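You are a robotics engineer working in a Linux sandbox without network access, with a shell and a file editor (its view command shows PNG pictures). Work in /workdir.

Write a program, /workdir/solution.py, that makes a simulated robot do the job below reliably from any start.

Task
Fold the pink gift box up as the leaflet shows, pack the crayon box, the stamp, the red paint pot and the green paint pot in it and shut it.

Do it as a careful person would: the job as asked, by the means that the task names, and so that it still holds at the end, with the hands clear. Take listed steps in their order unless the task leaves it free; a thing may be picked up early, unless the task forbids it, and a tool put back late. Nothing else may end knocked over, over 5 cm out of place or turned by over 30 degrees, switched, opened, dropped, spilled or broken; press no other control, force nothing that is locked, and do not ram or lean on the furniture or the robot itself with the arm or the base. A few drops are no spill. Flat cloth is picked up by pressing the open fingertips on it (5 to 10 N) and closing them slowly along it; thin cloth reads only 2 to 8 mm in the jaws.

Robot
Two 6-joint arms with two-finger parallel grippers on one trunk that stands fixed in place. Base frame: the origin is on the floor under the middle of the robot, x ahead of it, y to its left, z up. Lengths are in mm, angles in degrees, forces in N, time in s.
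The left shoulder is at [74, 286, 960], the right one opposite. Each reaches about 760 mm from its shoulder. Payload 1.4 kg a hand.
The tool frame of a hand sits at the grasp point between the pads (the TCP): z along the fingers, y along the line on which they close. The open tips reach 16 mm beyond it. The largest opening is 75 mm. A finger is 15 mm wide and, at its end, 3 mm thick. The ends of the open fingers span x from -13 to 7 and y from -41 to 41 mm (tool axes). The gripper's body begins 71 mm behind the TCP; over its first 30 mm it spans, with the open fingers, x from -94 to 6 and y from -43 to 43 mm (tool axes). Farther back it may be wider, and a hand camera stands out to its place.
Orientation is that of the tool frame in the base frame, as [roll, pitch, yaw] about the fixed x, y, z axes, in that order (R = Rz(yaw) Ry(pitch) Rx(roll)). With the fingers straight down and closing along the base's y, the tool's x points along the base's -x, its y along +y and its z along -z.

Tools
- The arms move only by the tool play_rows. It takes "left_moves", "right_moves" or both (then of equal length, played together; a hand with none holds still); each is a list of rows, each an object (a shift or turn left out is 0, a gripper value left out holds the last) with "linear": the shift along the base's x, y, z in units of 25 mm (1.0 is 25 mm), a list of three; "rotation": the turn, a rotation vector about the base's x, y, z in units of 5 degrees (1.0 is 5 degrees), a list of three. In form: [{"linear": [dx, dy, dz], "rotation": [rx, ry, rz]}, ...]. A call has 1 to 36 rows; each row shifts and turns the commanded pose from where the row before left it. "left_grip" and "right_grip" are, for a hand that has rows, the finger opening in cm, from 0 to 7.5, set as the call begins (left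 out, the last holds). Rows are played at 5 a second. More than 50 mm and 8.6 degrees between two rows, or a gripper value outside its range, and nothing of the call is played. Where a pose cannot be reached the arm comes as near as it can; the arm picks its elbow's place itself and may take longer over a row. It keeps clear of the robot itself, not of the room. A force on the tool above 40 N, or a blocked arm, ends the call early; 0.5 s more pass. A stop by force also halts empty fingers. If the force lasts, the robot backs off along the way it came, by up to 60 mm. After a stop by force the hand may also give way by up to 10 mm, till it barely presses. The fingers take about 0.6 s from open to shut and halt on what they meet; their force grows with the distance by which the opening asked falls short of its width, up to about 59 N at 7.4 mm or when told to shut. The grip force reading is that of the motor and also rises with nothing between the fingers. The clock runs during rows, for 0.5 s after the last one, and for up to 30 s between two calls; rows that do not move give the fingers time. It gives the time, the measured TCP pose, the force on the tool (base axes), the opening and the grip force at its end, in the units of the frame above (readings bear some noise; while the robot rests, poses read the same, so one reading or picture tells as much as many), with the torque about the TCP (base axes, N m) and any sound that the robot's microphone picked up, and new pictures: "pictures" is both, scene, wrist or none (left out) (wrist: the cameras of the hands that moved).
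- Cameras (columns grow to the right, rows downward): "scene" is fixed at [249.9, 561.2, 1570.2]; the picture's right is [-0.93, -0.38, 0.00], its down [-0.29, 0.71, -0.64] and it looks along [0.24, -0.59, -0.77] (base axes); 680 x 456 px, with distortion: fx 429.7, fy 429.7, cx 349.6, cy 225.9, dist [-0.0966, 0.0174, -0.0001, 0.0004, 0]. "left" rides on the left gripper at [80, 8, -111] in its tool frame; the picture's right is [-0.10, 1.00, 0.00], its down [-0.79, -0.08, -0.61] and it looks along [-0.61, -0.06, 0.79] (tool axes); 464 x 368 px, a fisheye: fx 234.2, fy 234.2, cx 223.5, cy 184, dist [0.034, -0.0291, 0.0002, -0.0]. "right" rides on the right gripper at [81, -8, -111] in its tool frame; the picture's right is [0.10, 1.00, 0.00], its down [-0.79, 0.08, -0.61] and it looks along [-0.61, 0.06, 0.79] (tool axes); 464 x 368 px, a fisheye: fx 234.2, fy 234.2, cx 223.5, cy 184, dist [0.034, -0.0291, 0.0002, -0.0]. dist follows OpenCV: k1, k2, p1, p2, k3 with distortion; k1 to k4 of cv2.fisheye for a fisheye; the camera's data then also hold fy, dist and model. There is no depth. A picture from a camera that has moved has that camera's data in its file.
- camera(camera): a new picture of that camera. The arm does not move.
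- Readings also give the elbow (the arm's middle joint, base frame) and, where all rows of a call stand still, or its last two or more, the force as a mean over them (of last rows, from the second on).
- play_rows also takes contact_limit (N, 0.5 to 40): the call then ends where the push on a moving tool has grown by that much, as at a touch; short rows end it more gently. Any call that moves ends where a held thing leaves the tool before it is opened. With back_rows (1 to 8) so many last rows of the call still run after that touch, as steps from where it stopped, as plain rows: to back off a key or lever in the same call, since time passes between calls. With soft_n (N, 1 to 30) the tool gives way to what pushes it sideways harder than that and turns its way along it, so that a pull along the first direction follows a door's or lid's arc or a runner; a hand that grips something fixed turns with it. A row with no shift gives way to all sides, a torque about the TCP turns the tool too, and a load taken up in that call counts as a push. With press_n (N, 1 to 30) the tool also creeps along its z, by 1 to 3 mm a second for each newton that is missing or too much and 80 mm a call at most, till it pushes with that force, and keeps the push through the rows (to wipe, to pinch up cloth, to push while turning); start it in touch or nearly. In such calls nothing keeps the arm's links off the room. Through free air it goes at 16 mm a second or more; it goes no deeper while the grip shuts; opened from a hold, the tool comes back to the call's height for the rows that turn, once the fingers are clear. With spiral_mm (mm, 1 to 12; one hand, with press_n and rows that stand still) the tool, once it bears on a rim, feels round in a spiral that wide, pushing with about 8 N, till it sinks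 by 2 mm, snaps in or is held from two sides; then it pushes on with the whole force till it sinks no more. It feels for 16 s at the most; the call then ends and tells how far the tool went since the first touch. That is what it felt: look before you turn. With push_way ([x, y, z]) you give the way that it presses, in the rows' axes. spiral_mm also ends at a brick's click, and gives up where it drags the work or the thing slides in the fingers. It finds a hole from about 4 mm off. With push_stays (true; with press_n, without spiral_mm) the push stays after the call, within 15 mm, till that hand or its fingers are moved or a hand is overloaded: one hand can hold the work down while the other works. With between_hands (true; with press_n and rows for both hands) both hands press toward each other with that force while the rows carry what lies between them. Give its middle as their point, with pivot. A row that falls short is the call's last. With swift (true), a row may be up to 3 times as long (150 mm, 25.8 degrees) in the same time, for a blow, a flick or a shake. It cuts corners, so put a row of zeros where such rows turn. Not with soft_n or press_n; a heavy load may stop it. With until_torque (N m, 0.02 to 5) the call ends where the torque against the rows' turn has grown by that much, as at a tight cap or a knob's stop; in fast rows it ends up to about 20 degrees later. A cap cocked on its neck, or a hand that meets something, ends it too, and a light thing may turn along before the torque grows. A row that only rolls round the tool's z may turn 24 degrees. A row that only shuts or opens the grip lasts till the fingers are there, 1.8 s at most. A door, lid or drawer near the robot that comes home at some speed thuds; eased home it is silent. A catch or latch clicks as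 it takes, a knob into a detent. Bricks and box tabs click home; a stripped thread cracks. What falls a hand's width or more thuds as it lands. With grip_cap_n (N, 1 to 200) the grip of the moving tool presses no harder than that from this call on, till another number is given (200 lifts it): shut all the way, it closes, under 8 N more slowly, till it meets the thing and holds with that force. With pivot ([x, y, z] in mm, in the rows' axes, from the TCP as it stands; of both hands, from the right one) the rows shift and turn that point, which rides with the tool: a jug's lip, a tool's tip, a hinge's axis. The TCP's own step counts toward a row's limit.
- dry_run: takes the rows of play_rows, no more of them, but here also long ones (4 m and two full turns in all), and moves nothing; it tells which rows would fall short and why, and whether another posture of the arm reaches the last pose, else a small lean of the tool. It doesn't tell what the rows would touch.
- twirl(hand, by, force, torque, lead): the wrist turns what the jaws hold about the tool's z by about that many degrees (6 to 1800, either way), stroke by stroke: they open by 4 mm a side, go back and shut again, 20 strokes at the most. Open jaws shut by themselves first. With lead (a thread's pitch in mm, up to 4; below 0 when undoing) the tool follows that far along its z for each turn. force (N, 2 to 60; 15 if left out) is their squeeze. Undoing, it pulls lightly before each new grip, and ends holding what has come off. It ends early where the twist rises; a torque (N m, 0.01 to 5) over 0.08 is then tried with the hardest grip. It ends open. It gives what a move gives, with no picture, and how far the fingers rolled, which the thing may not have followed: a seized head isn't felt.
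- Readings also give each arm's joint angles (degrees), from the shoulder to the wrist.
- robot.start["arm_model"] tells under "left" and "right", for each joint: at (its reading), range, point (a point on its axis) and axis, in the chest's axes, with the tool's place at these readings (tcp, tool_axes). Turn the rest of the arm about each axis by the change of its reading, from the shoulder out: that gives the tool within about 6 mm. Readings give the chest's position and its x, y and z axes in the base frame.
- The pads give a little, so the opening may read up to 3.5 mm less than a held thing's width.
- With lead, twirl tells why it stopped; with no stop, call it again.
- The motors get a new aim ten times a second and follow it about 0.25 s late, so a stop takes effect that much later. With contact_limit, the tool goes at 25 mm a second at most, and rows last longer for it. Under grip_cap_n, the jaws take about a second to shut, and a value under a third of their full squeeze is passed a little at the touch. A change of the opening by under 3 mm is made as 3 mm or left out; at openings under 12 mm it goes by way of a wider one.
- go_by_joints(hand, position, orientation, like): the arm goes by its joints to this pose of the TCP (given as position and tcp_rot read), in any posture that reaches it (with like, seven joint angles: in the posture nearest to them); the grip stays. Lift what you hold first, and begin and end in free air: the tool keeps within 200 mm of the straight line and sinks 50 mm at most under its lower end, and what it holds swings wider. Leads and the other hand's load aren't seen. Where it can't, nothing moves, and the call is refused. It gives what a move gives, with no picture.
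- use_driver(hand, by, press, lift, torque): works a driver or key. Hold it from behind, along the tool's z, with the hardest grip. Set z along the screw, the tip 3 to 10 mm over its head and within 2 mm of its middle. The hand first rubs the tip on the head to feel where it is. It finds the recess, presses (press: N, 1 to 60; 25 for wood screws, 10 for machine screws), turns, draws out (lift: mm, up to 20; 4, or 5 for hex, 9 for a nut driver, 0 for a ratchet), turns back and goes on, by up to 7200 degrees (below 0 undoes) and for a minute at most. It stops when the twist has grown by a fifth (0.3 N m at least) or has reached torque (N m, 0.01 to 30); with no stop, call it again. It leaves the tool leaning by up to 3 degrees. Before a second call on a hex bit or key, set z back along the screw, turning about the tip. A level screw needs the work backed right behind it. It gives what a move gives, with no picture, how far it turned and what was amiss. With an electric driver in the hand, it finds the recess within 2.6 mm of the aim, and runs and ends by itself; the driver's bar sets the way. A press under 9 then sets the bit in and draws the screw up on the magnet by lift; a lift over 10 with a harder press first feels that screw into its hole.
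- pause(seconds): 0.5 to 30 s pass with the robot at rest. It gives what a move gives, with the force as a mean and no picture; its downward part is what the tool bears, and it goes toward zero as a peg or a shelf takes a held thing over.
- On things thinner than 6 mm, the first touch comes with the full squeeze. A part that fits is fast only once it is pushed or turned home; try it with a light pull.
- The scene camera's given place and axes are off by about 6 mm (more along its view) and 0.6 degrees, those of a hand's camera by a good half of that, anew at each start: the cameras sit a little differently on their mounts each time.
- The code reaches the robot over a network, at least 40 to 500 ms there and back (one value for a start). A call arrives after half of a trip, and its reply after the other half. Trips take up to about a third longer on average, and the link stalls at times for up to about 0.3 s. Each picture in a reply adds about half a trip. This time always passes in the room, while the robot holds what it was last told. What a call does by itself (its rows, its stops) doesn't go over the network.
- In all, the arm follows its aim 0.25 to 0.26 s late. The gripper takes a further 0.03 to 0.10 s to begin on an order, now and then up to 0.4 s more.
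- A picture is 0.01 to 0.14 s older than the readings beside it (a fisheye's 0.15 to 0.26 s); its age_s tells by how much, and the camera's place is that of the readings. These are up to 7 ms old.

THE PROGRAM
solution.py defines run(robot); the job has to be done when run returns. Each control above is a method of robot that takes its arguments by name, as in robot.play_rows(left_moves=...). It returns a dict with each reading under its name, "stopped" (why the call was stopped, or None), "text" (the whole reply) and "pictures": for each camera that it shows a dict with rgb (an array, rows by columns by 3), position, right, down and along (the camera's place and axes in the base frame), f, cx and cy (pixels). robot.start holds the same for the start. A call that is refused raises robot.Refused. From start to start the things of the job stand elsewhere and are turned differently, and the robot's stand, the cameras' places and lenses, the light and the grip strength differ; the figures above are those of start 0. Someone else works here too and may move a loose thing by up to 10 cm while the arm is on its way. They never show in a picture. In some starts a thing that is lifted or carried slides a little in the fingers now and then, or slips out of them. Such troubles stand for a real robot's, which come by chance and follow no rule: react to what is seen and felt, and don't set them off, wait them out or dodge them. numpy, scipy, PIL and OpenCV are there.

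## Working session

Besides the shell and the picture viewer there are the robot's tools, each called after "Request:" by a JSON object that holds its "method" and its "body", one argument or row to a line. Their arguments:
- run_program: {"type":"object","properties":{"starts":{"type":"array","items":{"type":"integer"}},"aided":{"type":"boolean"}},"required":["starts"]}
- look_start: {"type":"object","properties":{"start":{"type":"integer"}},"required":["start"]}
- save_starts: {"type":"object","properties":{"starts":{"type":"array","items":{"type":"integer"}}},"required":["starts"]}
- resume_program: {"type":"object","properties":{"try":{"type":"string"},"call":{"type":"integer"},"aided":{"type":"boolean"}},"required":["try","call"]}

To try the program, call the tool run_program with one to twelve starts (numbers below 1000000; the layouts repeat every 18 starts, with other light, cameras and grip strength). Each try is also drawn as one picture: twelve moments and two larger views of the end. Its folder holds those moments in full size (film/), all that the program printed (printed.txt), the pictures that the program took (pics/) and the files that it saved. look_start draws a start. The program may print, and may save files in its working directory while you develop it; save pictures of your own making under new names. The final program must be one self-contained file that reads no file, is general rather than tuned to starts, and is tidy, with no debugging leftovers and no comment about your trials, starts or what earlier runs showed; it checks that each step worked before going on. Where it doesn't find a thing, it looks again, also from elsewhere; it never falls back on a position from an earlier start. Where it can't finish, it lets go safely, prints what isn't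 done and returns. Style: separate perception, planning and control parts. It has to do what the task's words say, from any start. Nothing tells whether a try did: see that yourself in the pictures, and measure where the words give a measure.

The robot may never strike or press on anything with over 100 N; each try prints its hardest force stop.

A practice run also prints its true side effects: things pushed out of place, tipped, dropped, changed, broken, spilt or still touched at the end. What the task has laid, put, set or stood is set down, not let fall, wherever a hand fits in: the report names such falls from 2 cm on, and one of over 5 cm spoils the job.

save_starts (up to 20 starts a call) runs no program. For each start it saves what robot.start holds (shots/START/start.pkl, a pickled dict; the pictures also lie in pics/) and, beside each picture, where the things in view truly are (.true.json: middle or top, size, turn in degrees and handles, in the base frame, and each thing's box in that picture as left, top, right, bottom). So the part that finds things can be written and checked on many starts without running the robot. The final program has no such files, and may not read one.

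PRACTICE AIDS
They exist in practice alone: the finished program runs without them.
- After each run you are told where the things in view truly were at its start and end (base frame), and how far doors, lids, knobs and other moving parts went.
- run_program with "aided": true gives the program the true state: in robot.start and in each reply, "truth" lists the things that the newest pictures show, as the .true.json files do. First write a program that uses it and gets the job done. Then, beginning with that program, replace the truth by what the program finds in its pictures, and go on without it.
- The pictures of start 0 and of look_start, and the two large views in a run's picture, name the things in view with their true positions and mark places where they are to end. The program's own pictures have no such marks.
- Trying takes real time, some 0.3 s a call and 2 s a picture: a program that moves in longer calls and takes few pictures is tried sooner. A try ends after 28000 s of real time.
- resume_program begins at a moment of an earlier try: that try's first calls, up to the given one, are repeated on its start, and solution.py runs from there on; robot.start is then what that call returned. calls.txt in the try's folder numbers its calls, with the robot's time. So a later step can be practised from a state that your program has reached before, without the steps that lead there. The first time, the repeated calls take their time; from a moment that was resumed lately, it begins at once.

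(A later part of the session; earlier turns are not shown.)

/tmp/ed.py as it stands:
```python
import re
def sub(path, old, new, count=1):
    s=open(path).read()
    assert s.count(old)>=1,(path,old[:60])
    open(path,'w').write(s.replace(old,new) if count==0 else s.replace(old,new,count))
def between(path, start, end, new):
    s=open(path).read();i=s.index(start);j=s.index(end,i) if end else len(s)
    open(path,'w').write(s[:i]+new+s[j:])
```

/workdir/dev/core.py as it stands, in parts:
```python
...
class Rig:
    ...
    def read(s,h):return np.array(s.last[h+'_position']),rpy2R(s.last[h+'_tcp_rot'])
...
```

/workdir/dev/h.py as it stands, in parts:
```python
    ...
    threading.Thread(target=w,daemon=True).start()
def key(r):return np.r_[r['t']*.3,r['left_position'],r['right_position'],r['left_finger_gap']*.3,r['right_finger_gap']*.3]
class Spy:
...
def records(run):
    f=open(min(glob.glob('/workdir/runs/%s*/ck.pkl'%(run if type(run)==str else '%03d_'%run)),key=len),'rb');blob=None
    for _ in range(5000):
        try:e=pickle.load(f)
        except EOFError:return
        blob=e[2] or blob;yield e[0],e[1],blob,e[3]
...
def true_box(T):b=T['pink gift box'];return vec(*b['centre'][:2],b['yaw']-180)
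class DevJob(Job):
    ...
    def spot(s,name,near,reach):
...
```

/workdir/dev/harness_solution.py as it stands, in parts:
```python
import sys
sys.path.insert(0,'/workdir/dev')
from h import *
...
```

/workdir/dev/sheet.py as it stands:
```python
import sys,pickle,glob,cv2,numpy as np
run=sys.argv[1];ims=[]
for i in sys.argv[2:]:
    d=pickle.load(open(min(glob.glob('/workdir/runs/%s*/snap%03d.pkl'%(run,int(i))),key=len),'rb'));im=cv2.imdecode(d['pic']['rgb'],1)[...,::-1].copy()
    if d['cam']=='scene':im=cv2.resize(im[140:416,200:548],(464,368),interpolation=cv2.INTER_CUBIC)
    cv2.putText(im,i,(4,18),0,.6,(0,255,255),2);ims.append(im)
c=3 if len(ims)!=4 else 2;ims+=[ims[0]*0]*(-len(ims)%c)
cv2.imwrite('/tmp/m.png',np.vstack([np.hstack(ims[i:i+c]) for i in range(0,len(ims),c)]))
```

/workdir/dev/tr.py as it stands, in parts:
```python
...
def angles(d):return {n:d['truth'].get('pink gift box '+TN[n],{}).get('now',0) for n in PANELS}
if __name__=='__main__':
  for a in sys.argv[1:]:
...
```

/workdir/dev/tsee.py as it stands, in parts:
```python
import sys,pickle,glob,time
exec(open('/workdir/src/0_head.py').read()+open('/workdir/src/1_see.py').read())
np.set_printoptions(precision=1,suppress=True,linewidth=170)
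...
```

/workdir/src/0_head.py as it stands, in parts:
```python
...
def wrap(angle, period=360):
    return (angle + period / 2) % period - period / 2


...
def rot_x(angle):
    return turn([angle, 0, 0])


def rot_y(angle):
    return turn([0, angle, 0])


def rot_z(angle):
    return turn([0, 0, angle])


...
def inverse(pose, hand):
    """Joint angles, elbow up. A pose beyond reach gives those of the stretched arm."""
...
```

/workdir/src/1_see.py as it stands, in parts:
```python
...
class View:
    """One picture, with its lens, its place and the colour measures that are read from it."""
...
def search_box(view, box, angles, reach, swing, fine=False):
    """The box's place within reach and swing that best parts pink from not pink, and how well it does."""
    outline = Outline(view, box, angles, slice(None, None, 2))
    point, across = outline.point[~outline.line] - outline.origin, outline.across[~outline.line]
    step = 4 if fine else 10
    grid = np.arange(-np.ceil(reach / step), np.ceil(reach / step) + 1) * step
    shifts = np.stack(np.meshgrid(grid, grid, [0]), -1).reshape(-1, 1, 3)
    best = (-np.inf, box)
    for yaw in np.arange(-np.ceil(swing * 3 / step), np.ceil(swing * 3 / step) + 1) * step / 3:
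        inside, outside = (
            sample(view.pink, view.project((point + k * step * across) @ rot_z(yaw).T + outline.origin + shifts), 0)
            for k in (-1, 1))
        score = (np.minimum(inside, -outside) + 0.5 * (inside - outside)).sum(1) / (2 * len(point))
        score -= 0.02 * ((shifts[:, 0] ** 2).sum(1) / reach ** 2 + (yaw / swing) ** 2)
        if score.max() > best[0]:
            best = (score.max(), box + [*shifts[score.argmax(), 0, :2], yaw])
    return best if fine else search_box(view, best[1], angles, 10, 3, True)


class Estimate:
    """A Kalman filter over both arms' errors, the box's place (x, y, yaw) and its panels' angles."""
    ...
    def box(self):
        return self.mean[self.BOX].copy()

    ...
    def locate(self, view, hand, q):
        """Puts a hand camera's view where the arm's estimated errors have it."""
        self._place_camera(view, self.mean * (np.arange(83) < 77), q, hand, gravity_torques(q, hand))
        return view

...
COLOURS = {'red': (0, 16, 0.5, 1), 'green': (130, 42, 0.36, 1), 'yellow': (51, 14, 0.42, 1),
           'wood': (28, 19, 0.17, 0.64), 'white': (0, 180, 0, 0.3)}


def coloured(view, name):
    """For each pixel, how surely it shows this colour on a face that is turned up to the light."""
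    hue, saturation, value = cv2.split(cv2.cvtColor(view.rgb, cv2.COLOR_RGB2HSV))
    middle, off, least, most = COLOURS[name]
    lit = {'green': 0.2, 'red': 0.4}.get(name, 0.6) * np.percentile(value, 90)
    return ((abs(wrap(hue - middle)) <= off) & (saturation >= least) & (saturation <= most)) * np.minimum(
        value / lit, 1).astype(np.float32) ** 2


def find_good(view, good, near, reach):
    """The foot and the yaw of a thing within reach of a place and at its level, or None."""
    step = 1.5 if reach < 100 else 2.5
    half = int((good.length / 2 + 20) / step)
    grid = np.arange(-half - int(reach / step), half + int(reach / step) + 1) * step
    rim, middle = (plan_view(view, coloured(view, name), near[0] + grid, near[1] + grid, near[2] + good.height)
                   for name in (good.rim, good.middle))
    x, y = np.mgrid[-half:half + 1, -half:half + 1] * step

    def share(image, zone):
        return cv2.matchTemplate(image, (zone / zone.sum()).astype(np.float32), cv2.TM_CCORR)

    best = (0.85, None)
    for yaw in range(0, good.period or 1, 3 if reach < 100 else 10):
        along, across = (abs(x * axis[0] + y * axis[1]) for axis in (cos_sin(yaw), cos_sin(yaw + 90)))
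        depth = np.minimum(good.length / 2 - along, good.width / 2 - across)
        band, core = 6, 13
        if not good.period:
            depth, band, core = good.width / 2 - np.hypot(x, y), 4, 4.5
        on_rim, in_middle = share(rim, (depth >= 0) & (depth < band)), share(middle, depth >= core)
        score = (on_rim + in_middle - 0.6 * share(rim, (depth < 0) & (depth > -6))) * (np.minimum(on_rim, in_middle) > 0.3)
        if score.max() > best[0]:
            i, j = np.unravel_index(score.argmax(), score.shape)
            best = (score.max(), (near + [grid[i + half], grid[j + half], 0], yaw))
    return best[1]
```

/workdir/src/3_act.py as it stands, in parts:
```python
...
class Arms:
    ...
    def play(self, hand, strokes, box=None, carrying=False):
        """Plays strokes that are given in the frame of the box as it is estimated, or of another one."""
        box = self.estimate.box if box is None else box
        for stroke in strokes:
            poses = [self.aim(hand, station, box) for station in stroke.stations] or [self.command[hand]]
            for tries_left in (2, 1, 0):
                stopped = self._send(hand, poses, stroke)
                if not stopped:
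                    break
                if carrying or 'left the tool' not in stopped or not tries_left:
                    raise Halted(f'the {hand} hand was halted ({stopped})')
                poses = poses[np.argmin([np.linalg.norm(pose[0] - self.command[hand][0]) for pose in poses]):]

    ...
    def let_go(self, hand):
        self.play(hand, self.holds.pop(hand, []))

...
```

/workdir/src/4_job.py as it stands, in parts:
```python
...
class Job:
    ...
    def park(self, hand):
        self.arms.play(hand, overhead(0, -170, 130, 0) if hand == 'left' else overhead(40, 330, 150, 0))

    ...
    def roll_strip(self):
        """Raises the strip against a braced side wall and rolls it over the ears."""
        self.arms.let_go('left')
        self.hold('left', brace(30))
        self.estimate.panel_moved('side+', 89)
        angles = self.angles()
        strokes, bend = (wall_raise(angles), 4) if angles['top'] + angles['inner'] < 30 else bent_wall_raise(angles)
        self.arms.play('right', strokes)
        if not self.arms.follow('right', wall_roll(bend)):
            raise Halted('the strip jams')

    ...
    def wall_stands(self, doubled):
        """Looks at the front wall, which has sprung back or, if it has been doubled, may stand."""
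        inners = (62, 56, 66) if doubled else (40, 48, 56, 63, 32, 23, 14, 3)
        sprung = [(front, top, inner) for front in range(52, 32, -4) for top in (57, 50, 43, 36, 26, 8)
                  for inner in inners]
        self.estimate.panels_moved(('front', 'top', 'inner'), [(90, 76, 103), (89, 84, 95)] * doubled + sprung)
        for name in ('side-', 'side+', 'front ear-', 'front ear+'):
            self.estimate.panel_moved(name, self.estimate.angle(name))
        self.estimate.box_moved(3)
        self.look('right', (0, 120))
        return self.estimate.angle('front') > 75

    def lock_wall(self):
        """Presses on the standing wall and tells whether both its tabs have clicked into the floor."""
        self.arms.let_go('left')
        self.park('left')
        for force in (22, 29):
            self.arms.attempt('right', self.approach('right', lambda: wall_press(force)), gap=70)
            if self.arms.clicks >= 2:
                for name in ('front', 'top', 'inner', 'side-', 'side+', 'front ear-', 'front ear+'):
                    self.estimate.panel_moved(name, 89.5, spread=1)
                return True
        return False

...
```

```bash
cd /workdir; python3 - <<'E'
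import sys;sys.path.insert(0,'/tmp')
from ed import *
p='src/4_job.py'
sub(p,'''        """Presses on the standing wall and tells whether both its tabs have clicked into the floor."""
        self.arms.let_go('left')
        self.park('left')
''','''        """Presses on the standing wall and tells whether both its tabs have clicked into the floor."""
''')
sub(p,'''        inners = (62, 56, 66) if doubled''','''        self.arms.let_go('left')
        self.park('left')
        inners = (62, 56, 66) if doubled''')
sub('src/3_act.py',"for tries_left in (2, 1, 0):","for tries_left in range(4, -1, -1):")
E
for s in 18 20 21 22 23 25 26 27 31 32 33; do echo "--- $s: $(grep -E 'shut\?' runs/076_start$s/log.txt | tr '\n' ' ') $(grep -E '^==' runs/076_start$s/log.txt | awk '{printf "%s ",$4}')"; grep -E ">>| NO |MARGIN|stand_clear" runs/076_start$s/log.txt | grep -v "heard: click" | cut -c1-130 | head -8; done
```

```text
--- 18:   shut? True [86, 96, 86]  0 12 61 98 108 225 279 329 381 437 
   MARGIN right 1.9 [  0.  -33.   77.6] [48.8 71.2 25.9 82.8 90.  49.9]
  -- stand_clear call 495
--- 20:   shut? True [85, 96, 86]  0 12 61 98 108 218 287 336 388 435 
  -- stand_clear call 492
--- 21:   shut? True [85, 96, 86]  0 12 60 97 107 216 281 331 383 432 
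  -- stand_clear call 490
--- 22:   shut? True [84, 96, 86]  0 10 58 104 114 225 279 331 384 433 
   >> 296 stopped in row 1 (right hand): the held thing left the tool; the commanded pose is now the measured one
  -- stand_clear call 490
--- 23:   shut? True [85, 96, 86]  0 10 58 104 114 237 291 344 397 453 
   >> 313 stopped in row 1 (right hand): the held thing left the tool; the commanded pose is now the measured one
  -- stand_clear call 511
--- 25:   shut? True [86, 95, 86]  0 12 65 102 112 221 275 324 376 425 
  -- stand_clear call 482
--- 26:   shut? True [85, 96, 86]  0 12 60 97 107 217 282 333 386 437 
   >> 302 stopped in row 1 (right hand): the held thing left the tool; the commanded pose is now the measured one
   MARGIN right -3.9 [  0.  -33.   69.6] [48.9 75.  20.1 84.8 90.  49.3]
   MARGIN right -10.2 [  0.  -33.   77.6] [48.9 77.3 13.8 89.  90.  49.3]
  -- stand_clear call 495
--- 27:   shut? True [85, 96, 86]  0 10 58 95 105 214 268 318 370 432 
   >> 416 stopped in row 4 (right hand): the held thing left the tool; the commanded pose is now the measured one
  -- stand_clear call 490
--- 31:   shut? True [85, 96, 86]  0 12 60 97 107 224 278 330 384 436 
  -- stand_clear call 493
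--- 32:   shut? True [85, 97, 86]  0 8 57 94 104 214 268 318 370 427 
  -- stand_clear call 485
--- 33:   shut? False [52, 41, 63]   shut? True [85, 97, 86]  0 12 63 100 110 219 295 365 417 520 
   >> 311 stopped in row 1 (right hand): the held thing left the tool; the commanded pose is now the measured one
   >> 313 stopped in row 3 (right hand): the held thing left the tool; the commanded pose is now the measured one
   >> 315 stopped in row 3 (right hand): the held thing left the tool; the commanded pose is now the measured one
   MARGIN right -10.2 [ 594.7 -278.    63. ] [  7.3  79.   13.8  87.3  90.  -94.7]
   MARGIN right -10.2 [ 594.7 -278.    67. ] [  7.3  78.5  13.8  87.7  90.  -94.7]
  -- stand_clear call 634
```

```bash
cd /workdir; sed -n '/== pack_goods/,$p' runs/076_start33/log.txt | grep -v "   f [lr]" | cut -c1-170 | head -110; echo; sed -n '/== pack_goods/,/== shut/p' runs/076_start27/log.txt | cut -c1-170
```

```text
== pack_goods call 417 t 643.7
 spot84 t647 green None 
 spot85 t650 green (array([ 555.7, -332. ,    8. ]), 0, '') err [13.7  3. ] 0
 spot86 t654 green (array([ 554.2, -333.5,    8. ]), 0, '') err [12.2  1.5] 0
 spot87 t669 green (array([402.1,  26.9,   2.6]), 0, array([-46. ,  28.5])) err [11.1  1.9] 0
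 spot88 t672 stamp (array([ 466.7, -301.5,    8. ]), 87, '') err [11.7  3.5] -2
 spot89 t688 stamp (array([353.1,  27. ,   2.6]), 87, array([ 3. , 28.5])) err [12.1  2. ] -2
 spot90 t691 red p (array([ 547.6, -255.5,    8. ]), 0, '') err [13.6  3.5] 0
 spot91 t707 red p (array([305.6,  27.2,   2.6]), 0, array([50.5, 28.5])) err [13.6  1.2] 0
 spot92 t716 crayo (array([ 582.1, -259.8,    8. ]), 102, '') err [17.1  5.2] 0
 spot93 t721 crayo None 
 spot94 t726 crayo None 
 spot95 t729 crayo (array([ 581.2, -264.5,    8. ]), 102, '') err [16.2  0.5] 0
 spot96 t734 crayo (array([ 594.7, -278. ,    8. ]), 102, '') err [ 29.7 -13. ] 0
   MARGIN right -10.2 [ 594.7 -278.    63. ] [  7.3  79.   13.8  87.3  90.  -94.7]
   MARGIN right -10.2 [ 594.7 -278.    67. ] [  7.3  78.5  13.8  87.7  90.  -94.7]
 spot97 t751 crayo (array([342.8,  76.5,   2.6]), 3, array([ 13.5, -21. ])) err [-7.2 -7.5] 3
 spot98 t753 stamp (array([445.3,  63.5,   2.6]), 48, array([-89.1,  -8.3])) err [109.3  60.5] -45
 spot99 t756 stamp (array([372.8,  17.5,   2.6]), 9, array([-16.7,  38. ])) err [12.8 -1.5] 0
 spot100 t759 stamp (array([371.3,  20.5,   2.6]), 9, array([-15.2,  35. ])) err [11.3  1.5] 0
 spot101 t773 stamp (array([356.1,  25.5,   2.6]), 87, array([-0., 30.])) err [11.1  2.5] -3
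 spot102 t776 green (array([423.6,  31. ,   2.6]), 0, array([-67.5,  24.3])) err [11.6  2. ] 0
 spot103 t789 green (array([403.6,  25.4,   2.6]), 0, array([-47.5,  30. ])) err [12.6  2.4] 0
 spot104 t792 red p (array([432.6,  54.4,   2.6]), 0, array([-76.4,   0.9])) err [125.6  43.4] 0
 spot105 t794 red p None 
 spot106 t797 red p (array([320. ,  12.5,   2.6]), 0, array([36. , 43.2])) err [13.   1.5] 0
 spot107 t800 red p (array([320. ,  12.5,   2.6]), 0, array([36. , 43.2])) err [13.   1.5] 0
 spot108 t814 red p (array([307.1,  27.2,   2.6]), 0, array([49. , 28.5])) err [15.1  2.2] 0
 TRUE109 pack_goods [ 355.   47. -170.] z 741.0 lid=12 be+=94
== shut_lid call 520 t 814.5
  -- lower_lid call 520
 TRUE110  [ 354.   52. -170.] z 741.0 back=91 lid=64 be-=94
 TRUE111  [ 353.   52. -171.] z 741.0 lid=67
 see112 t833 r ok 0.68 [14.7 -3.3 -1. ] lid 70/67 
 TRUE113 lowered [ 353.   52. -171.] z 741.0 
  -- tuck 65.5 call 532
 TRUE114  [ 353.   52. -171.] z 741.0 lid=70
 TRUE115  [ 353.   52. -171.] z 741.0 lid=69
 TRUE116  [ 354.   52. -171.] z 741.0 lid=68 flap=77
 TRUE117  [ 354.   52. -171.] z 741.0 flap=83
 TRUE118  [ 355.   51. -171.] z 741.0 lid=64 flap=94
 TRUE119  [ 355.   51. -171.] z 741.0 
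 TRUE120  [ 355.   51. -171.] z 741.0 
 TRUE121  [ 356.   51. -171.] z 741.0 
 TRUE122  [ 356.   50. -171.] z 741.0 lid=70
 TRUE123  [ 356.   50. -171.] z 741.0 w+=92
 TRUE124  [ 356.   50. -171.] z 741.0 lid=74 w+=89
   lid_press r tip [-2.8 99.4 56.1] lean [0.1 0.6] F [-2.  -1.3  0.2] gap 0.0 gf 41.0 t866
 TRUE125 lid_press [ 357.   49. -171.] z 741.0 flap=93
 TRUE126 pressed [ 357.   49. -171.] z 741.0 back=58 lid=47 flap=61
 TRUE127 before park [ 357.   49. -171.] z 741.0 
 see128 t884 r ok 0.77 [15.7  0.2 -0.5] back 52/51 lid 41/43 flap 63/61 w+ 94/89 
  shut? False [52, 41, 63]
 TRUE129 checked [ 357.   49. -171.] z 741.0 back=51 lid=43
  -- lower_lid call 577
 TRUE130  [ 360.   37. -171.] z 741.0 back=86 lid=71
 see131 t901 r ok 0.83 [13.5 -0.1 -1.3] lid 72/72 w+ 94/88 
 TRUE132 lowered [ 360.   38. -171.] z 741.0 lid=72 w+=88
  -- tuck 64 call 588
 TRUE133  [ 360.   38. -171.] z 741.0 lid=71
 TRUE134  [ 360.   38. -171.] z 741.0 
 TRUE135  [ 360.   38. -171.] z 741.0 
 TRUE136  [ 360.   38. -171.] z 741.0 flap=74
 TRUE137  [ 360.   38. -171.] z 741.0 flap=80
 TRUE138  [ 360.   38. -171.] z 741.0 back=88 lid=66 flap=94
 TRUE139  [ 360.   38. -171.] z 741.0 lid=65
 TRUE140  [ 360.   38. -171.] z 741.0 back=90 lid=63 flap=96
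 TRUE141  [ 360.   37. -172.] z 741.0 lid=70 flap=102
 TRUE142  [ 360.   37. -172.] z 741.0 back=87 lid=87 flap=90 be-=89 be+=90
 TRUE143  [ 360.   37. -172.] z 741.0 
   lid_press r tip [-1.6 99.7 55.9] lean [-0.1  0.2] F [6.  2.4 0.2] gap 0.0 gf 39.7 t934
 TRUE144 lid_press [ 360.   38. -172.] z 741.0 lid=88
 TRUE145 pressed [ 360.   38. -172.] z 741.0 lid=95 flap=84 s-=91 w-=92
 TRUE146 before park [ 360.   38. -172.] z 741.0 
 see147 t951 r ok 0.79 [16.9  1.   0.2] back 85/87 lid 97/95 flap 86/84 be- 96/89 w+ 94/88 
  shut? True [85, 97, 86]
 TRUE148 checked [ 360.   38. -172.] z 741.0 
 TRUE149 shut_lid [ 360.   38. -172.] z 741.0 
  -- stand_clear call 634
 TRUE150 later [ 360.   38. -172.] z 741.0 
calls 640 t 977.6 real 1978 cpu 31

== pack_goods call 370 t 626.4
 spot75 t630 green (array([ 413.5, -258.5,    8. ]), 0, '') err [-9.5  2.5] 0
 spot76 t632 green (array([ 404.5, -288.5,    8. ]), 0, '') err [-8.5  1.5] 0
 spot77 t636 green (array([ 406., -287.,    8.]), 0, '') err [-7.  3.] 0
 spot78 t653 green (array([402.1,  19.8,   2.6]), 0, array([-46. ,  31.5])) err [-11.9   4.8] 0
 spot79 t656 stamp (array([ 496.1, -299.2,    8. ]), 87, '') err [-7.9  2.8] 5
 spot80 t659 stamp (array([ 496.1, -299.2,    8. ]), 87, '') err [-7.9  2.8] 5
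 spot81 t676 stamp (array([354.6,  22.7,   2.6]), 87, array([ 1.5, 28.5])) err [-8.4  3.7] -2
 spot82 t679 red p (array([ 412.1, -334.2,    8. ]), 0, '') err [-7.9  2.8] 0
 spot83 t696 red p (array([305.6,  21. ,   2.6]), 0, array([50.5, 30. ])) err [-9.4  4. ] 0
 spot84 t700 crayo (array([ 333.5, -311.5,    8. ]), 93, '') err [ -5.5 -14.5] 2
   >> 416 stopped in row 4 (right hand): the held thing left the tool; the commanded pose is now the measured one
 spot85 t714 crayo (array([ 368. , -269.5,    8. ]), 90, '') err [-8.   1.5] 0
 spot86 t716 crayo (array([ 369.5, -286. ,    8. ]), 93, '') err [ -6.5 -15. ] 3
 spot87 t733 crayo (array([372.4,  82.7,   2.6]), 177, array([-16.5, -31.5])) err [-10.6   4.7] 0
 TRUE88 pack_goods [ 365.   48. -180.] z 741.0 back=39 be-=93 be+=95
== shut_lid call 432 t 733.1
```

```bash
cd /workdir; python3 dev/sheet.py 076_start33 92 93 95 96 97 98 ; cp /tmp/m.png /tmp/m1.png; python3 dev/sheet.py 076_start27 84 85 86; grep -h "crayo" runs/076_start*/log.txt | cut -c1-140
```

```text
 spot86 t622 crayo (array([ 561.7, -302. ,    8. ]), 111, '') err [-4.3 11. ] -1
 spot87 t627 crayo (array([ 564.7, -309.5,    8. ]), 114, '') err [-1.3  3.5] 2
 spot88 t643 crayo (array([358.3,  92.6,   2.6]), 0, array([ -1.5, -33. ])) err [-6.7  7.6] 2
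 spot87 t628 crayo (array([ 522.2, -232.4,    8. ]), 81, '') err [ 6.2 -3.4] 1
 spot88 t643 crayo (array([359.4,  76.5,   2.6]), 0, array([ -6. , -28.5])) err [4.4 3.5] 0
 spot85 t613 crayo (array([ 523.1, -162.4,    8. ]), 120, '') err [-9.9  2.6] -1
 spot86 t615 crayo (array([ 524.6, -163.9,    8. ]), 120, '') err [-8.4  1.1] -1
 spot87 t630 crayo (array([358.1,  86.7,   2.6]), 0, array([  0., -30.])) err [-7.9  0.7] -1
 spot85 t617 crayo (array([ 542.3, -253.7,    8. ]), 96, '') err [-5.7  8.3] 2
 spot86 t619 crayo (array([ 542.3, -253.7,    8. ]), 93, '') err [-5.7  8.3] -1
 spot87 t634 crayo (array([359. ,  83.6,   2.6]), 0, array([  0., -30.])) err [-10.    6.6] -1
 spot88 t659 crayo (array([ 546.5, -190.2,    8. ]), 87, '') err [-7.5  1.8] 0
 spot89 t662 crayo (array([ 549.5, -190.2,    8. ]), 87, '') err [-4.5  1.8] 0
 spot90 t678 crayo (array([357.8,  85. ,   2.6]), 0, array([ -1.5, -33. ])) err [-6.2  3. ] 1
 spot84 t738 crayo (array([ 472.8, -214.2,    8. ]), 93, '') err [-13.2  -2.2] -1
 spot85 t744 crayo (array([ 474.3, -235.2,    8. ]), 93, '') err [-11.7 -23.2] -1
 spot86 t762 crayo (array([368.1,  88.2,   2.6]), 0, array([-10.5, -33.1])) err [-7.9 -0.8] 0
 spot86 t643 crayo (array([ 414.2, -236.6,    8. ]), 114, '') err [-0.8  5.4] 0
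 spot87 t645 crayo (array([ 414.2, -235.1,    8. ]), 114, '') err [-0.8  6.9] 0
 spot88 t660 crayo (array([361.5,  97.2,   2.6]), 0, array([ -3. , -34.5])) err [1.5 8.2] 0
 spot84 t700 crayo (array([ 333.5, -311.5,    8. ]), 93, '') err [ -5.5 -14.5] 2
 spot85 t714 crayo (array([ 368. , -269.5,    8. ]), 90, '') err [-8.   1.5] 0
 spot86 t716 crayo (array([ 369.5, -286. ,    8. ]), 93, '') err [ -6.5 -15. ] 3
 spot87 t733 crayo (array([372.4,  82.7,   2.6]), 177, array([-16.5, -31.5])) err [-10.6   4.7] 0
 spot86 t627 crayo (array([ 559.5, -224.2,    8. ]), 105, '') err [-15.5  -0.2] 0
 spot87 t632 crayo (array([ 564. , -222.7,    8. ]), 105, '') err [-11.    1.3] 0
 spot88 t647 crayo (array([367.7,  93.6,   2.6]), 0, array([ -9. , -37.5])) err [-7.3 11.6] 1
 spot81 t577 crayo (array([ 562.7, -221.4,    8. ]), 69, '') err [ 3.7 -1.4] 1
 spot82 t583 crayo (array([ 522.2, -201.9,    8. ]), 69, '') err [ 4.2 -0.9] 1
 spot83 t586 crayo (array([ 519.2, -203.4,    8. ]), 69, '') err [ 1.2 -2.4] 1
 spot84 t601 crayo (array([356.1,  83.4,   2.6]), 0, array([  1.5, -33. ])) err [2.1 2.4] 2
 spot92 t716 crayo (array([ 582.1, -259.8,    8. ]), 102, '') err [17.1  5.2] 0
 spot93 t721 crayo None 
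 spot94 t726 crayo None 
 spot95 t729 crayo (array([ 581.2, -264.5,    8. ]), 102, '') err [16.2  0.5] 0
 spot96 t734 crayo (array([ 594.7, -278. ,    8. ]), 102, '') err [ 29.7 -13. ] 0
 spot97 t751 crayo (array([342.8,  76.5,   2.6]), 3, array([ 13.5, -21. ])) err [-7.2 -7.5] 3
```

View /tmp/m1.png

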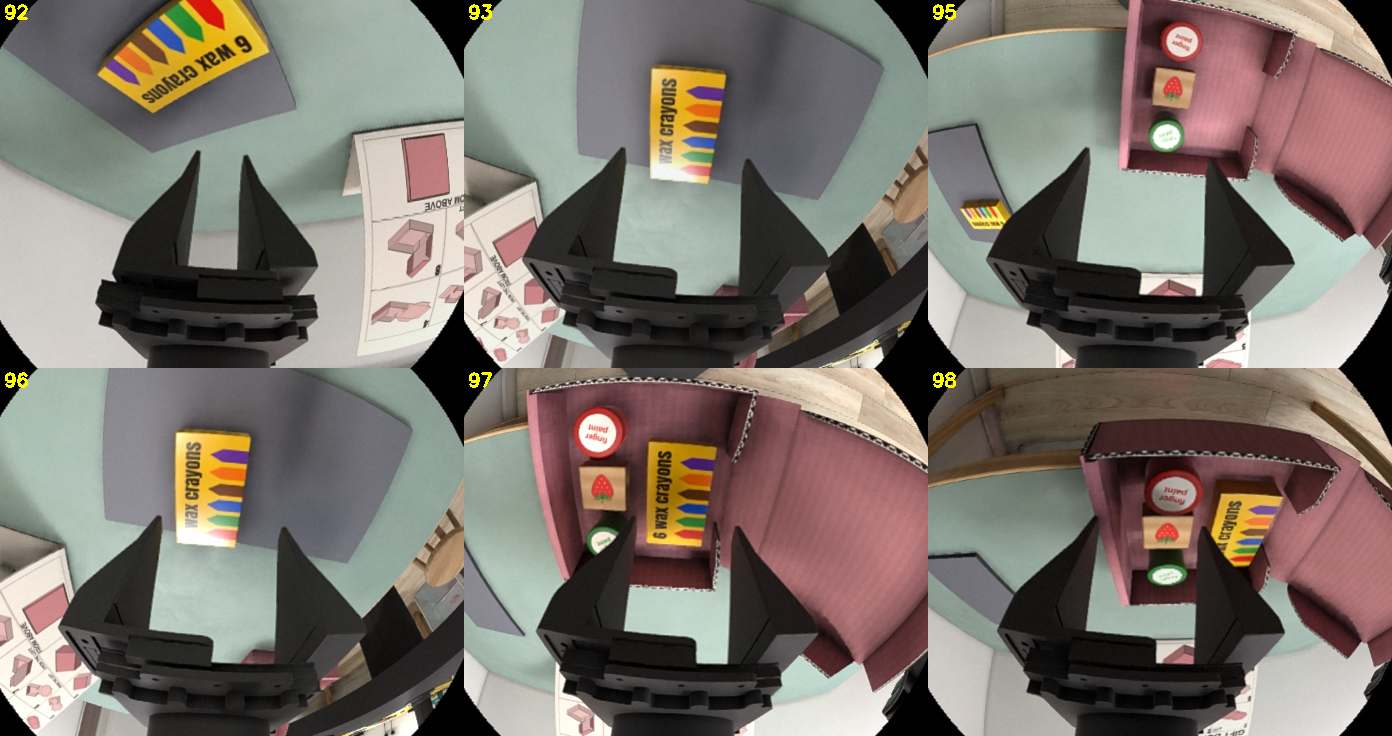

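View /tmp/m.png

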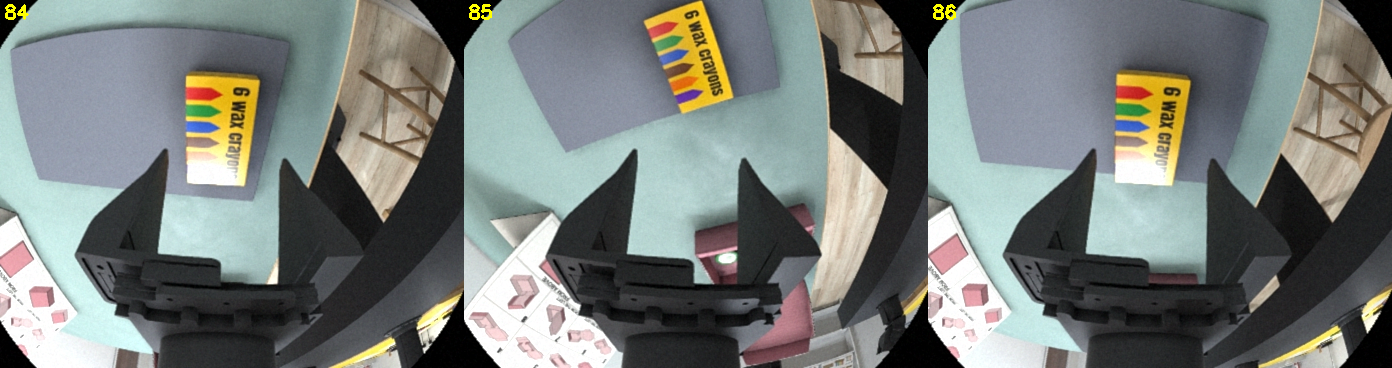

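```bash
cd /workdir; cat > dev/geval.py <<'E'
import sys,pickle,glob,re,builtins,inspect
sys.path.insert(0,'/workdir/dev')
from h import *
import h
print=builtins.print
src=open('/workdir/src/1_see.py').read();src=src[src.index('def find_good'):].replace('return best[1]','return best')
exec(src.replace('def find_good','def fg'),h.__dict__)
def load(run,i):
    d=pickle.load(open(run+'/snap%03d.pkl'%i,'rb'));p=dict(d['pic']);p['rgb']=cv2.imdecode(p['rgb'],1);E=Estimate();E.__dict__.update(d['est'])
    L=d['last'];r=L['right_tcp_rot'];q=inverse((vec(*L['right_position']),rot_z(r[2])@rot_y(r[1])@rot_x(r[0])),'right')
    return d,E,E.locate(View(p),'right',q),q
def spots(pat):
    for run in sorted(glob.glob('/workdir/runs/'+pat)):
        for m in re.finditer(r' spot(\d+) t\d+ (\w+)',open(run+'/log.txt').read()):yield run,int(m[1]),m[2]
if __name__=='__main__':
    for run,i,nm in spots(sys.argv[1]):
        d,E,v,q=load(run,i);T=d['truth'];off=E.box[:2]-true_box(T)[:2];out=[]
        for n,g in GOODS.items():
            s,r=h.fg(v,g,vec(*d['last']['right_position'][:2],BOARD),330)
            if r is None:out.append('      -      ');continue
            c=vec(*T[n]['centre']);lev=CARD if r[0][1]>-30 else BOARD
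            s2,r2=h.fg(v,g,vec(*r[0][:2],lev),20);r=r2 or r;e=r[0][:2]-c[:2]-off
            out.append('%.2f%s%3.0f,%3.0f%s'%(s,'*' if n.startswith(nm) else ' ',*e,'!' if np.linalg.norm(e)>11 else ' '))
        if len(sys.argv)>2 or '!' in ''.join(out):print(run[23:],i,' | '.join(out),flush=True)
E
time timeout 550 python3 dev/geval.py '076_start*'
```

```text
18 78 1.18*  2,  5  | 1.67   2,  4  | 1.28   3,  4  | 1.15  11, 23!
18 81 1.63*  1,  2  |       -       | 1.21   1,  7  | 1.15  -7, 47!
18 83 1.59  -1,  2  | 1.67* -1,  2  | 1.17  -1,  8  | 1.12 -11, 50!
18 85 1.39   1,  3  | 1.74  -0,  2  | 1.56*  1,  1  | 1.04 -13, 55!
21 80 1.67* -1,  3  |       -       | 1.31  -3,  4  | 1.24  -8, 24!
21 82 1.61  -0,  3  | 1.65* -3,  3  | 1.25  -2,  4  | 1.26 -12, 27!
21 84 1.49   1,  1  | 1.77  -0,  2  | 1.54* -0,  3  | 1.23 -15, 25!
22 80 1.64* -0,  1  |       -       | 1.30  -3,  3  | 1.17   0, 32!
22 82 1.58   1, -0  | 1.68* -1,  1  | 1.26  -3,  2  | 1.14  -1, 33!
22 84 1.48   0,  1  | 1.68  -2,  2  | 1.48* -1,  2  | 1.10   0, 32!
25 81 1.67  -0,  1  | 1.52* -0,  3  | 1.36  -1,  2  | 1.23   2, 24!
25 83 1.45  -2,  0  | 1.72  -1,  2  | 1.43* -1,  1  | 1.16   0, 24!
25 85       -       |       -       |       -       | 0.95* -1,-17!
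26 83 1.66   1,  1  | 1.60*  2,  2  | 1.09  -3,  3  | 1.14 -15, 23!
26 85 1.50   1,  1  | 1.74   3,  2  | 1.53*  1,  3  | 1.37 -16, 25!
27 84       -       |       -       |       -       | 0.88*  3,-18!
27 86       -       |       -       |       -       | 0.93*  4,-18!
31 81 1.67*  0,  3  | 1.46  -4,  4  | 1.19  -2,  2  | 1.21  -1, 26!
31 83 1.56   0,  2  | 1.66* -1,  1  | 1.10  -2,  2  | 1.19  -2, 28!
31 85 1.43  -1,  2  | 1.76  -1,  2  | 1.56*  0,  2  | 0.89   0, 14!
31 88       -       | 1.80   8, 10! | 1.58   8, 10! | 1.23*  8, 13!
32 76 1.77*  2,  1  | 1.63  -2,  1  | 1.27   1,  1  | 1.17  12, -1!
32 78 1.71   2,  3  | 1.71*  1,  3  | 1.18  -0,  1  | 1.13   5, 26!
33 87 1.65* -3,  3  |       -       | 1.18  -4,  8  | 1.17 -10, 55!
33 89 1.58  -2,  0  | 1.70* -1,  1  | 1.09  -3,  5  | 1.16 -10, 52!
33 91 1.59  -2,  1  | 1.69  -1,  1  | 1.44* -1,  2  | 1.20 -18, 46!
33 94       -       | 1.64  43, 41! | 1.25  38, 26! |       -      
33 96       -       |       -       |       -       | 1.01* 16,-14!
33 97       -       | 1.58 -13, -7! | 1.50  -9, -7! | 1.00*-20,-10!
33 98 1.12 118, 51! | 1.51* 87, 40! | 1.02  77, 43! | 1.40  73, 52!
33 99 1.38  10,-10! | 1.21* 11, -8! |       -       |       -      
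33 100 1.60  10, -4  | 1.55* 11, -4! | 1.47  11, -4! | 1.02  11, -4!
33 101 1.67  10, -5! | 1.59* 11, -6! | 1.53  12, -6! | 1.11  12, -5!
33 102 1.56* 11, -7! | 1.65  13, -6! | 0.88 196,255! | 0.89  11, -7!
33 103 1.54* 12, -5! | 1.61  12, -7! | 0.94 174, 11! | 0.93  13, -7!
33 104       -       |       -       | 0.98*128, 22! |       -      
33 105 1.70  27,  7! | 1.81  23,  5! |       -       |       -      
33 106       -       | 1.73  12, -7! | 1.40* 13, -8! | 1.34  13,-11!
33 107 1.31  11, -9! | 1.59  12, -9! | 1.52* 12, -8! | 1.27  14,-10!
33 108 1.50  11, -6! | 1.79  12, -6! | 1.29* 13, -7! | 0.90  11, -7!
real	0m47.895s
user	0m45.150s
sys	0m1.861s
```

```bash
cd /workdir; python3 - <<'E'
import sys;sys.path.insert(0,'/workdir/dev')
from geval import *
for run,i,col,rows in(('076_start27',84,222,range(64,200,7)),('076_start33',93,190,range(60,196,7)),('076_start25',85,225,range(60,200,7))):
    d,E,v,q=load('/workdir/runs/'+run,i)
    print(run,' '.join('%d,%d,%d'%tuple(v.rgb[r,col]) for r in rows),'p90',np.percentile(v.value,90))
E
python3 dev/sheet.py 076_start25 84 85 86
```

```text
076_start27 74,76,79 63,59,51 223,179,37 232,180,19 236,176,27 231,184,19 234,183,20 228,191,34 246,198,39 252,207,61 254,218,78 254,233,107 254,248,137 252,252,173 254,253,217 254,254,254 254,254,254 253,254,249 131,136,147 132,141,154 p90 232.6777
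076_start33 100,98,100 141,112,53 242,215,131 242,206,115 241,195,94 239,185,69 232,179,49 222,170,37 223,171,37 230,178,44 227,178,53 227,180,71 229,186,94 241,207,133 241,231,175 243,245,233 243,244,244 165,170,158 152,166,158 159,174,166 p90 193.05229
076_start25 55,53,55 109,85,35 205,155,43 202,151,36 194,145,44 195,146,25 197,147,20 191,109,13 199,149,20 179,133,38 201,154,46 202,162,75 151,140,137 229,192,113 156,180,143 254,228,181 254,220,225 254,252,246 112,107,112 113,111,118 p90 195.32985
```

```bash
cd /workdir; python3 - <<'E'
import sys;sys.path.insert(0,'/workdir/dev')
from geval import *
for i in (97,98,99,104,105):
    d,E,v,q=load('/workdir/runs/076_start33',i);L=d['last'];p=d['pic']
    print(i,L['t'],L['right_position'],L['right_tcp_rot'],q,L['right_joint angles'],'pic',p['position'],p['along'],p.get('age_s'),'mine',v.eye,v.axes[:,2])
for k,e in enumerate(records('076_start33')):
    if 749<e[3]['t']<757:print(k,e[3]['t'],e[3]['right_position'],e[3]['right_tcp_rot'],e[1]['command']['right'][0],e[3]['right_joint angles'])
E
grep -n "" runs/076_start33/calls.txt | awk '$2>748 && $2<758' | head -12
```

```text
97 750.6 [346.3, 67.6, 821.4] [-175.6, -5.8, -178.6] [47.8 73.9 24.9 88.4 88.9 46.1] [47.8, 73.9, 0.0, 25.0, 88.4, 88.8, 46.0] pic [278.   66.5 943.6] [ 0.5  0.  -0.8] 0.233 mine [277.8  81.3 927.4] [ 0.6  0.  -0.8]
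98 752.9 [347.6, 20.2, 838.0] [177.5, 15.3, 178.3] [47.6 35.6 89.6 42.8 99.9 47.9] [47.6, 35.7, 0.0, 89.6, 42.8, 99.8, 47.9] pic [240.4  10.6 926.3] [ 0.8  0.1 -0.6] 0.225 mine [243.9  26.7 918.6] [ 0.8  0.1 -0.5]
99 756.2 [439.4, 49.9, 818.7] [-180.0, 10.7, -130.3] [42.8 66.7 37.3 65.3 88.7 -6.7] [42.9, 66.6, 0.0, 37.7, 65.1, 88.8, -6.7] pic [380.  -32.2 911.7] [ 0.4  0.6 -0.7] 0.209 mine [378.2 -16.1 902.2] [ 0.5  0.6 -0.6]
104 791.5 [457.4, 9.5, 815.2] [-175.4, 8.7, -177.4] [37.9 70.4 30.9 74.3 98.8 35.3] [37.9, 70.4, 0.0, 30.9, 74.3, 98.7, 35.3] pic [360.9   4.2 905.8] [ 0.7  0.  -0.7] 0.231 mine [365.5  22.  902. ] [ 0.8  0.  -0.6]
105 793.8 [421.6, 32.8, 812.0] [-178.5, 8.8, -148.3] [42.7 60.3 51.3 60.  93.1 10.9] [42.7, 60.3, 0.0, 51.3, 60.0, 93.2, 10.9] pic [340.8 -24.1 907.6] [ 0.6  0.4 -0.7] 0.226 mine [341.2  -6.6 898.6] [ 0.7  0.4 -0.6]
475 750.6 [346.3, 67.6, 821.4] [-175.6, -5.8, -178.6] [352.   72.9 836.6] [47.8, 73.9, 0.0, 25.0, 88.4, 88.8, 46.0]
476 750.6 [346.3, 67.6, 821.4] [-175.6, -5.8, -178.6] [352.   72.9 836.6] [47.8, 73.9, 0.0, 25.0, 88.4, 88.8, 46.0]
477 752.9 [347.6, 20.2, 838.0] [177.5, 15.3, 178.3] [333.9   0.5 811.9] [47.6, 35.7, 0.0, 89.6, 42.8, 99.8, 47.9]
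478 752.9 [347.6, 20.2, 838.0] [177.5, 15.3, 178.3] [333.9   0.5 811.9] [47.6, 35.7, 0.0, 89.6, 42.8, 99.8, 47.9]
479 756.2 [439.4, 49.9, 818.7] [-180.0, 10.7, -130.3] [438.7  47.8 813.8] [42.9, 66.6, 0.0, 37.7, 65.1, 88.8, -6.7]
480 756.2 [439.4, 49.9, 818.7] [-180.0, 10.7, -130.3] [438.7  47.8 813.8] [42.9, 66.6, 0.0, 37.7, 65.1, 88.8, -6.7]
474:474 748.9 s play_rows
475:475 750.6 s play_rows
476:476 750.9 s camera
477:477 752.9 s play_rows
478:478 753.1 s camera
479:479 756.2 s play_rows
480:480 756.5 s camera
```

```bash
cd /workdir; python3 - <<'E'
import sys;sys.path.insert(0,'/tmp')
from ed import *
p='src/1_see.py'
between(p,"    return ((abs(wrap(hue - middle)) <= off)","def find_good",'''    shows = (abs(wrap(hue - middle)) <= off) & (saturation >= least) & (saturation <= most)
    if name == GLOSSY:
        glare = value > 0.93 * value.max()
        patches = cv2.connectedComponents(glare.astype(np.uint8))[1]
        shows |= np.isin(patches, patches[shows & glare])
    return shows * np.minimum(value / lit, 1).astype(np.float32) ** 2


''')
sub(p,"""'white': (0, 180, 0, 0.3)}
""","""'white': (0, 180, 0, 0.3)}
GLOSSY = 'yellow'       # a lamp's glare may bleach a part of it
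""")
sub(p,"best = (0.85, None)","best = (0.85 if good.rim == good.middle else 1.05, None)")
E
time timeout 550 python3 dev/geval.py '076_start*' all | awk -F'|' '{split($1,a," "); if ($4 ~ /\*/ || a[1]==33 && a[2]>96) print}'
```

```text
18 86       -       |       -       |       -       | 1.24*  3,  5 
18 87       -       |       -       |       -       | 1.33*  6, -2 
18 88       -       | 1.66   0,  3  | 1.67   1,  2  | 1.11*  0,  2 
20 87       -       |       -       |       -       | 1.35* -1, -5 
20 88       -       | 1.73  -3,  0  | 1.62  -2, -1  | 1.07* -2, -0 
21 85       -       |       -       |       -       | 1.34* -4,  4 
21 86       -       |       -       |       -       | 1.38* -2,  3 
21 87       -       | 1.73  -1,  3  | 1.65  -1,  3  | 1.13* -1,  2 
22 85       -       |       -       |       -       | 1.38*  1,  9 
22 86       -       |       -       |       -       | 1.47*  2,  5 
22 87       -       | 1.76  -2,  3  | 1.63  -1,  3  | 1.10* -2,  3 
23 88       -       |       -       |       -       | 1.29* -0,  2 
23 89       -       |       -       |       -       | 1.44*  2,  3 
23 90       -       | 1.73  -2,  4  | 1.60  -1,  3  | 1.07* -0,  3 
25 84       -       |       -       |       -       | 1.44* -3,  3 
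25 85       -       |       -       |       -       | 1.22* -2, -3 
25 86 1.05  -1,  4  | 1.73   2,  4  | 1.55   3,  3  | 1.07*  2,  5 
26 86       -       |       -       |       -       | 1.40* -3,  2 
26 87       -       |       -       |       -       | 1.45* -2,  2 
26 88 1.13  -1,  3  | 1.67   1,  5  | 1.63   1,  4  | 1.04* -1,  5 
27 84       -       |       -       |       -       | 1.43*  4, -2 
27 85       -       |       -       |       -       | 1.38*  0, -1 
27 86       -       |       -       |       -       | 1.47*  4, -1 
27 87       -       | 1.71   0,  1  | 1.61  -0,  0  | 1.17* -1,  2 
31 86       -       |       -       |       -       | 1.23*  1,  0 
31 87       -       |       -       |       -       | 1.46*  5,  2 
31 88       -       | 1.80   8, 10! | 1.58   8, 10! | 1.23*  8, 13!
32 81       -       |       -       |       -       | 1.38*  2, -1 
32 82       -       |       -       |       -       | 1.39*  2, -1 
32 83       -       |       -       | 1.21  -2,  3  | 1.35* -1, -2 
32 84       -       | 1.74  -1,  3  | 1.56   0,  2  | 1.13*  0,  4 
33 92       -       |       -       |       -       | 1.28*  2,  5 
33 93       -       |       -       |       -       | 1.04* -3, -3 
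33 95 1.31  -2,  1  | 1.70  -0,  1  | 1.75   1,  1  | 1.30*  3,  1 
33 96       -       |       -       |       -       | 1.38* 14, -0!
33 97       -       | 1.58 -13, -7! | 1.50  -9, -7! | 1.01*-20,-10!
33 98 1.12 118, 51! | 1.51* 87, 40! |       -       | 1.44  73, 52!
33 99 1.38  10,-10! | 1.21* 11, -8! |       -       | 1.04  13,-11!
33 100 1.60  10, -4  | 1.55* 11, -4! | 1.47  11, -4! | 1.03  11, -4!
33 101 1.67  10, -5! | 1.59* 11, -6! | 1.53  12, -6! | 1.12  12, -5!
33 102 1.56* 11, -7! | 1.65  13, -6! |       -       | 1.02  11, -7!
33 103 1.54* 12, -5! | 1.61  12, -7! |       -       | 1.00  13, -5!
33 104       -       |       -       |       -       |       -      
33 105 1.70  27,  7! | 1.81  23,  5! |       -       | 1.23  26,  9!
33 106       -       | 1.73  12, -7! | 1.40* 13, -8! | 1.43  13,-11!
33 107 1.31  11, -9! | 1.59  12, -9! | 1.52* 12, -8! | 1.29  14,-10!
33 108 1.50  11, -6! | 1.79  12, -6! | 1.29* 13, -7! | 0.98  11, -7!
real	0m47.527s
user	0m45.260s
sys	0m2.023s
```

```bash
cd /workdir; python3 - <<'E'
import sys;sys.path.insert(0,'/workdir/dev')
from geval import *
for run,i in (('33',93),('33',96),('31',88),('31',87),('26',88)):
    d,E,v,q=load('/workdir/runs/076_start'+run,i);L=d['last'];p=d['pic']
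    print(run,i,L['t'],L['right_position'],L['right_tcp_rot'],q,L['right_joint angles'],'pic',p['position'],'mine',v.eye,d['truth']['crayon box']['centre'],E.box-true_box(d['truth']))
for k,e in enumerate(records('076_start33')):
    if 715<e[3]['t']<742:print(k,e[3]['t'],e[3]['right_position'],e[3]['right_tcp_rot'],e[1]['command']['right'][0],e[3]['right_joint angles'])
E
```

```text
33 93 721.1 [563.5, -266.4, 810.0] [173.5, -0.4, -76.2] [  9.1  74.3  25.5  86.6  90.9 -94.6] [9.1, 74.7, 0.0, 24.7, 87.1, 90.9, -94.6] pic [ 602.9 -339.5  919.5] mine [ 600.7 -335.9  917.4] [565.0, -265.0, 757.0] [14.2  0.5 -0.2]
33 96 733.6 [567.7, -265.8, 824.0] [175.7, -0.1, -76.4] [  8.9  71.   28.8  84.5  90.4 -94.6] [8.9, 71.0, 0.0, 28.8, 84.5, 90.5, -94.7] pic [ 601.7 -340.7  931.9] mine [ 600.9 -336.9  931.7] [565.0, -265.0, 757.0] [14.2  0.5 -0.2]
31 88 646.8 [371.1, 104.1, 845.2] [175.1, 1.9, 177.5] [48.1 68.  29.6 77.4 88.4 50.5] [48.1, 67.9, 0.0, 29.7, 77.3, 88.4, 50.5] pic [287.   89.8 951.3] mine [280.   85.1 945.7] [375.0, 82.0, 752.0] [-15.4  -0.9  -0.3]
31 87 631.9 [576.6, -224.1, 823.9] [176.2, -1.4, 103.5] [ 2.9 66.  38.9 71.6 87.9 79.6] [3.0, 66.1, 0.0, 38.6, 71.8, 87.9, 79.6] pic [ 543.6 -151.7  936.3] mine [ 531.7 -147.3  927.5] [575.0, -224.0, 757.0] [-15.4  -0.9  -0.3]
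26 88 660.5 [359.7, 95.0, 840.6] [179.6, 0.8, -178.3] [49.2 73.5 19.6 86.1 90.3 47.5] [49.2, 73.8, 0.0, 19.0, 86.4, 90.4, 47.5] pic [277.1  83.8 949.9] mine [285.   94.8 943.6] [360.0, 89.0, 752.0] [ 1.4  3.7 -0.3]
458 716.2 [615.4, -258.5, 816.2] [-178.6, 24.2, 155.4] [ 617.7 -258.2  820.7] [6.1, 64.1, 0.0, 44.1, 51.3, 103.3, 28.6]
459 716.2 [615.4, -258.5, 816.2] [-178.6, 24.2, 155.4] [ 617.7 -258.2  820.7] [6.1, 64.1, 0.0, 44.1, 51.3, 103.3, 28.6]
460 721.1 [563.5, -266.4, 810.0] [173.5, -0.4, -76.2] [ 569.  -262.5  818.7] [9.1, 74.7, 0.0, 24.7, 87.1, 90.9, -94.6]
461 721.1 [563.5, -266.4, 810.0] [173.5, -0.4, -76.2] [ 569.  -262.5  818.7] [9.1, 74.7, 0.0, 24.7, 87.1, 90.9, -94.6]
462 726.0 [374.5, -229.9, 878.9] [-179.1, -7.7, -178.2] [ 386.2 -225.7  887.2] [11.1, 31.2, 0.0, 89.8, 66.8, 89.6, 9.2]
463 726.0 [374.5, -229.9, 878.9] [-179.1, -7.7, -178.2] [ 386.2 -225.7  887.2] [11.1, 31.2, 0.0, 89.8, 66.8, 89.6, 9.2]
464 728.6 [367.1, -8.8, 890.0] [-178.4, -3.9, -177.7] [367.5  -8.2 888.2] [39.4, 49.9, 0.0, 54.6, 79.5, 88.9, 37.0]
465 728.6 [367.1, -8.8, 890.0] [-178.4, -3.9, -177.7] [367.5  -8.2 888.2] [39.4, 49.9, 0.0, 54.6, 79.5, 88.9, 37.0]
466 733.6 [567.7, -265.8, 824.0] [175.7, -0.1, -76.4] [ 568.1 -266.9  818.7] [8.9, 71.0, 0.0, 28.8, 84.5, 90.5, -94.7]
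467 733.6 [567.7, -265.8, 824.0] [175.7, -0.1, -76.4] [ 568.1 -266.9  818.7] [8.9, 71.0, 0.0, 28.8, 84.5, 90.5, -94.7]
468 735.7 [582.1, -278.9, 807.5] [177.2, -0.3, -76.0] [ 589.8 -278.9  816.9] [7.3, 75.4, 0.0, 23.7, 83.7, 90.6, -96.7]
469 737.3 [584.5, -279.2, 777.3] [177.1, -0.3, -76.0] [ 581.2 -280.   768.8] [7.3, 77.2, 0.0, 26.9, 78.8, 90.7, -96.7]
470 740.5 [580.7, -279.7, 768.1] [175.3, -0.1, -75.9] [ 581.2 -280.   768.8] [7.3, 81.7, 0.0, 20.0, 83.0, 90.6, -96.8]
471 741.6 [592.6, -278.8, 821.2] [-179.8, -0.8, -75.9] [ 590.9 -278.8  820.7] [7.2, 74.3, 0.0, 22.8, 82.6, 90.8, -96.8]
```

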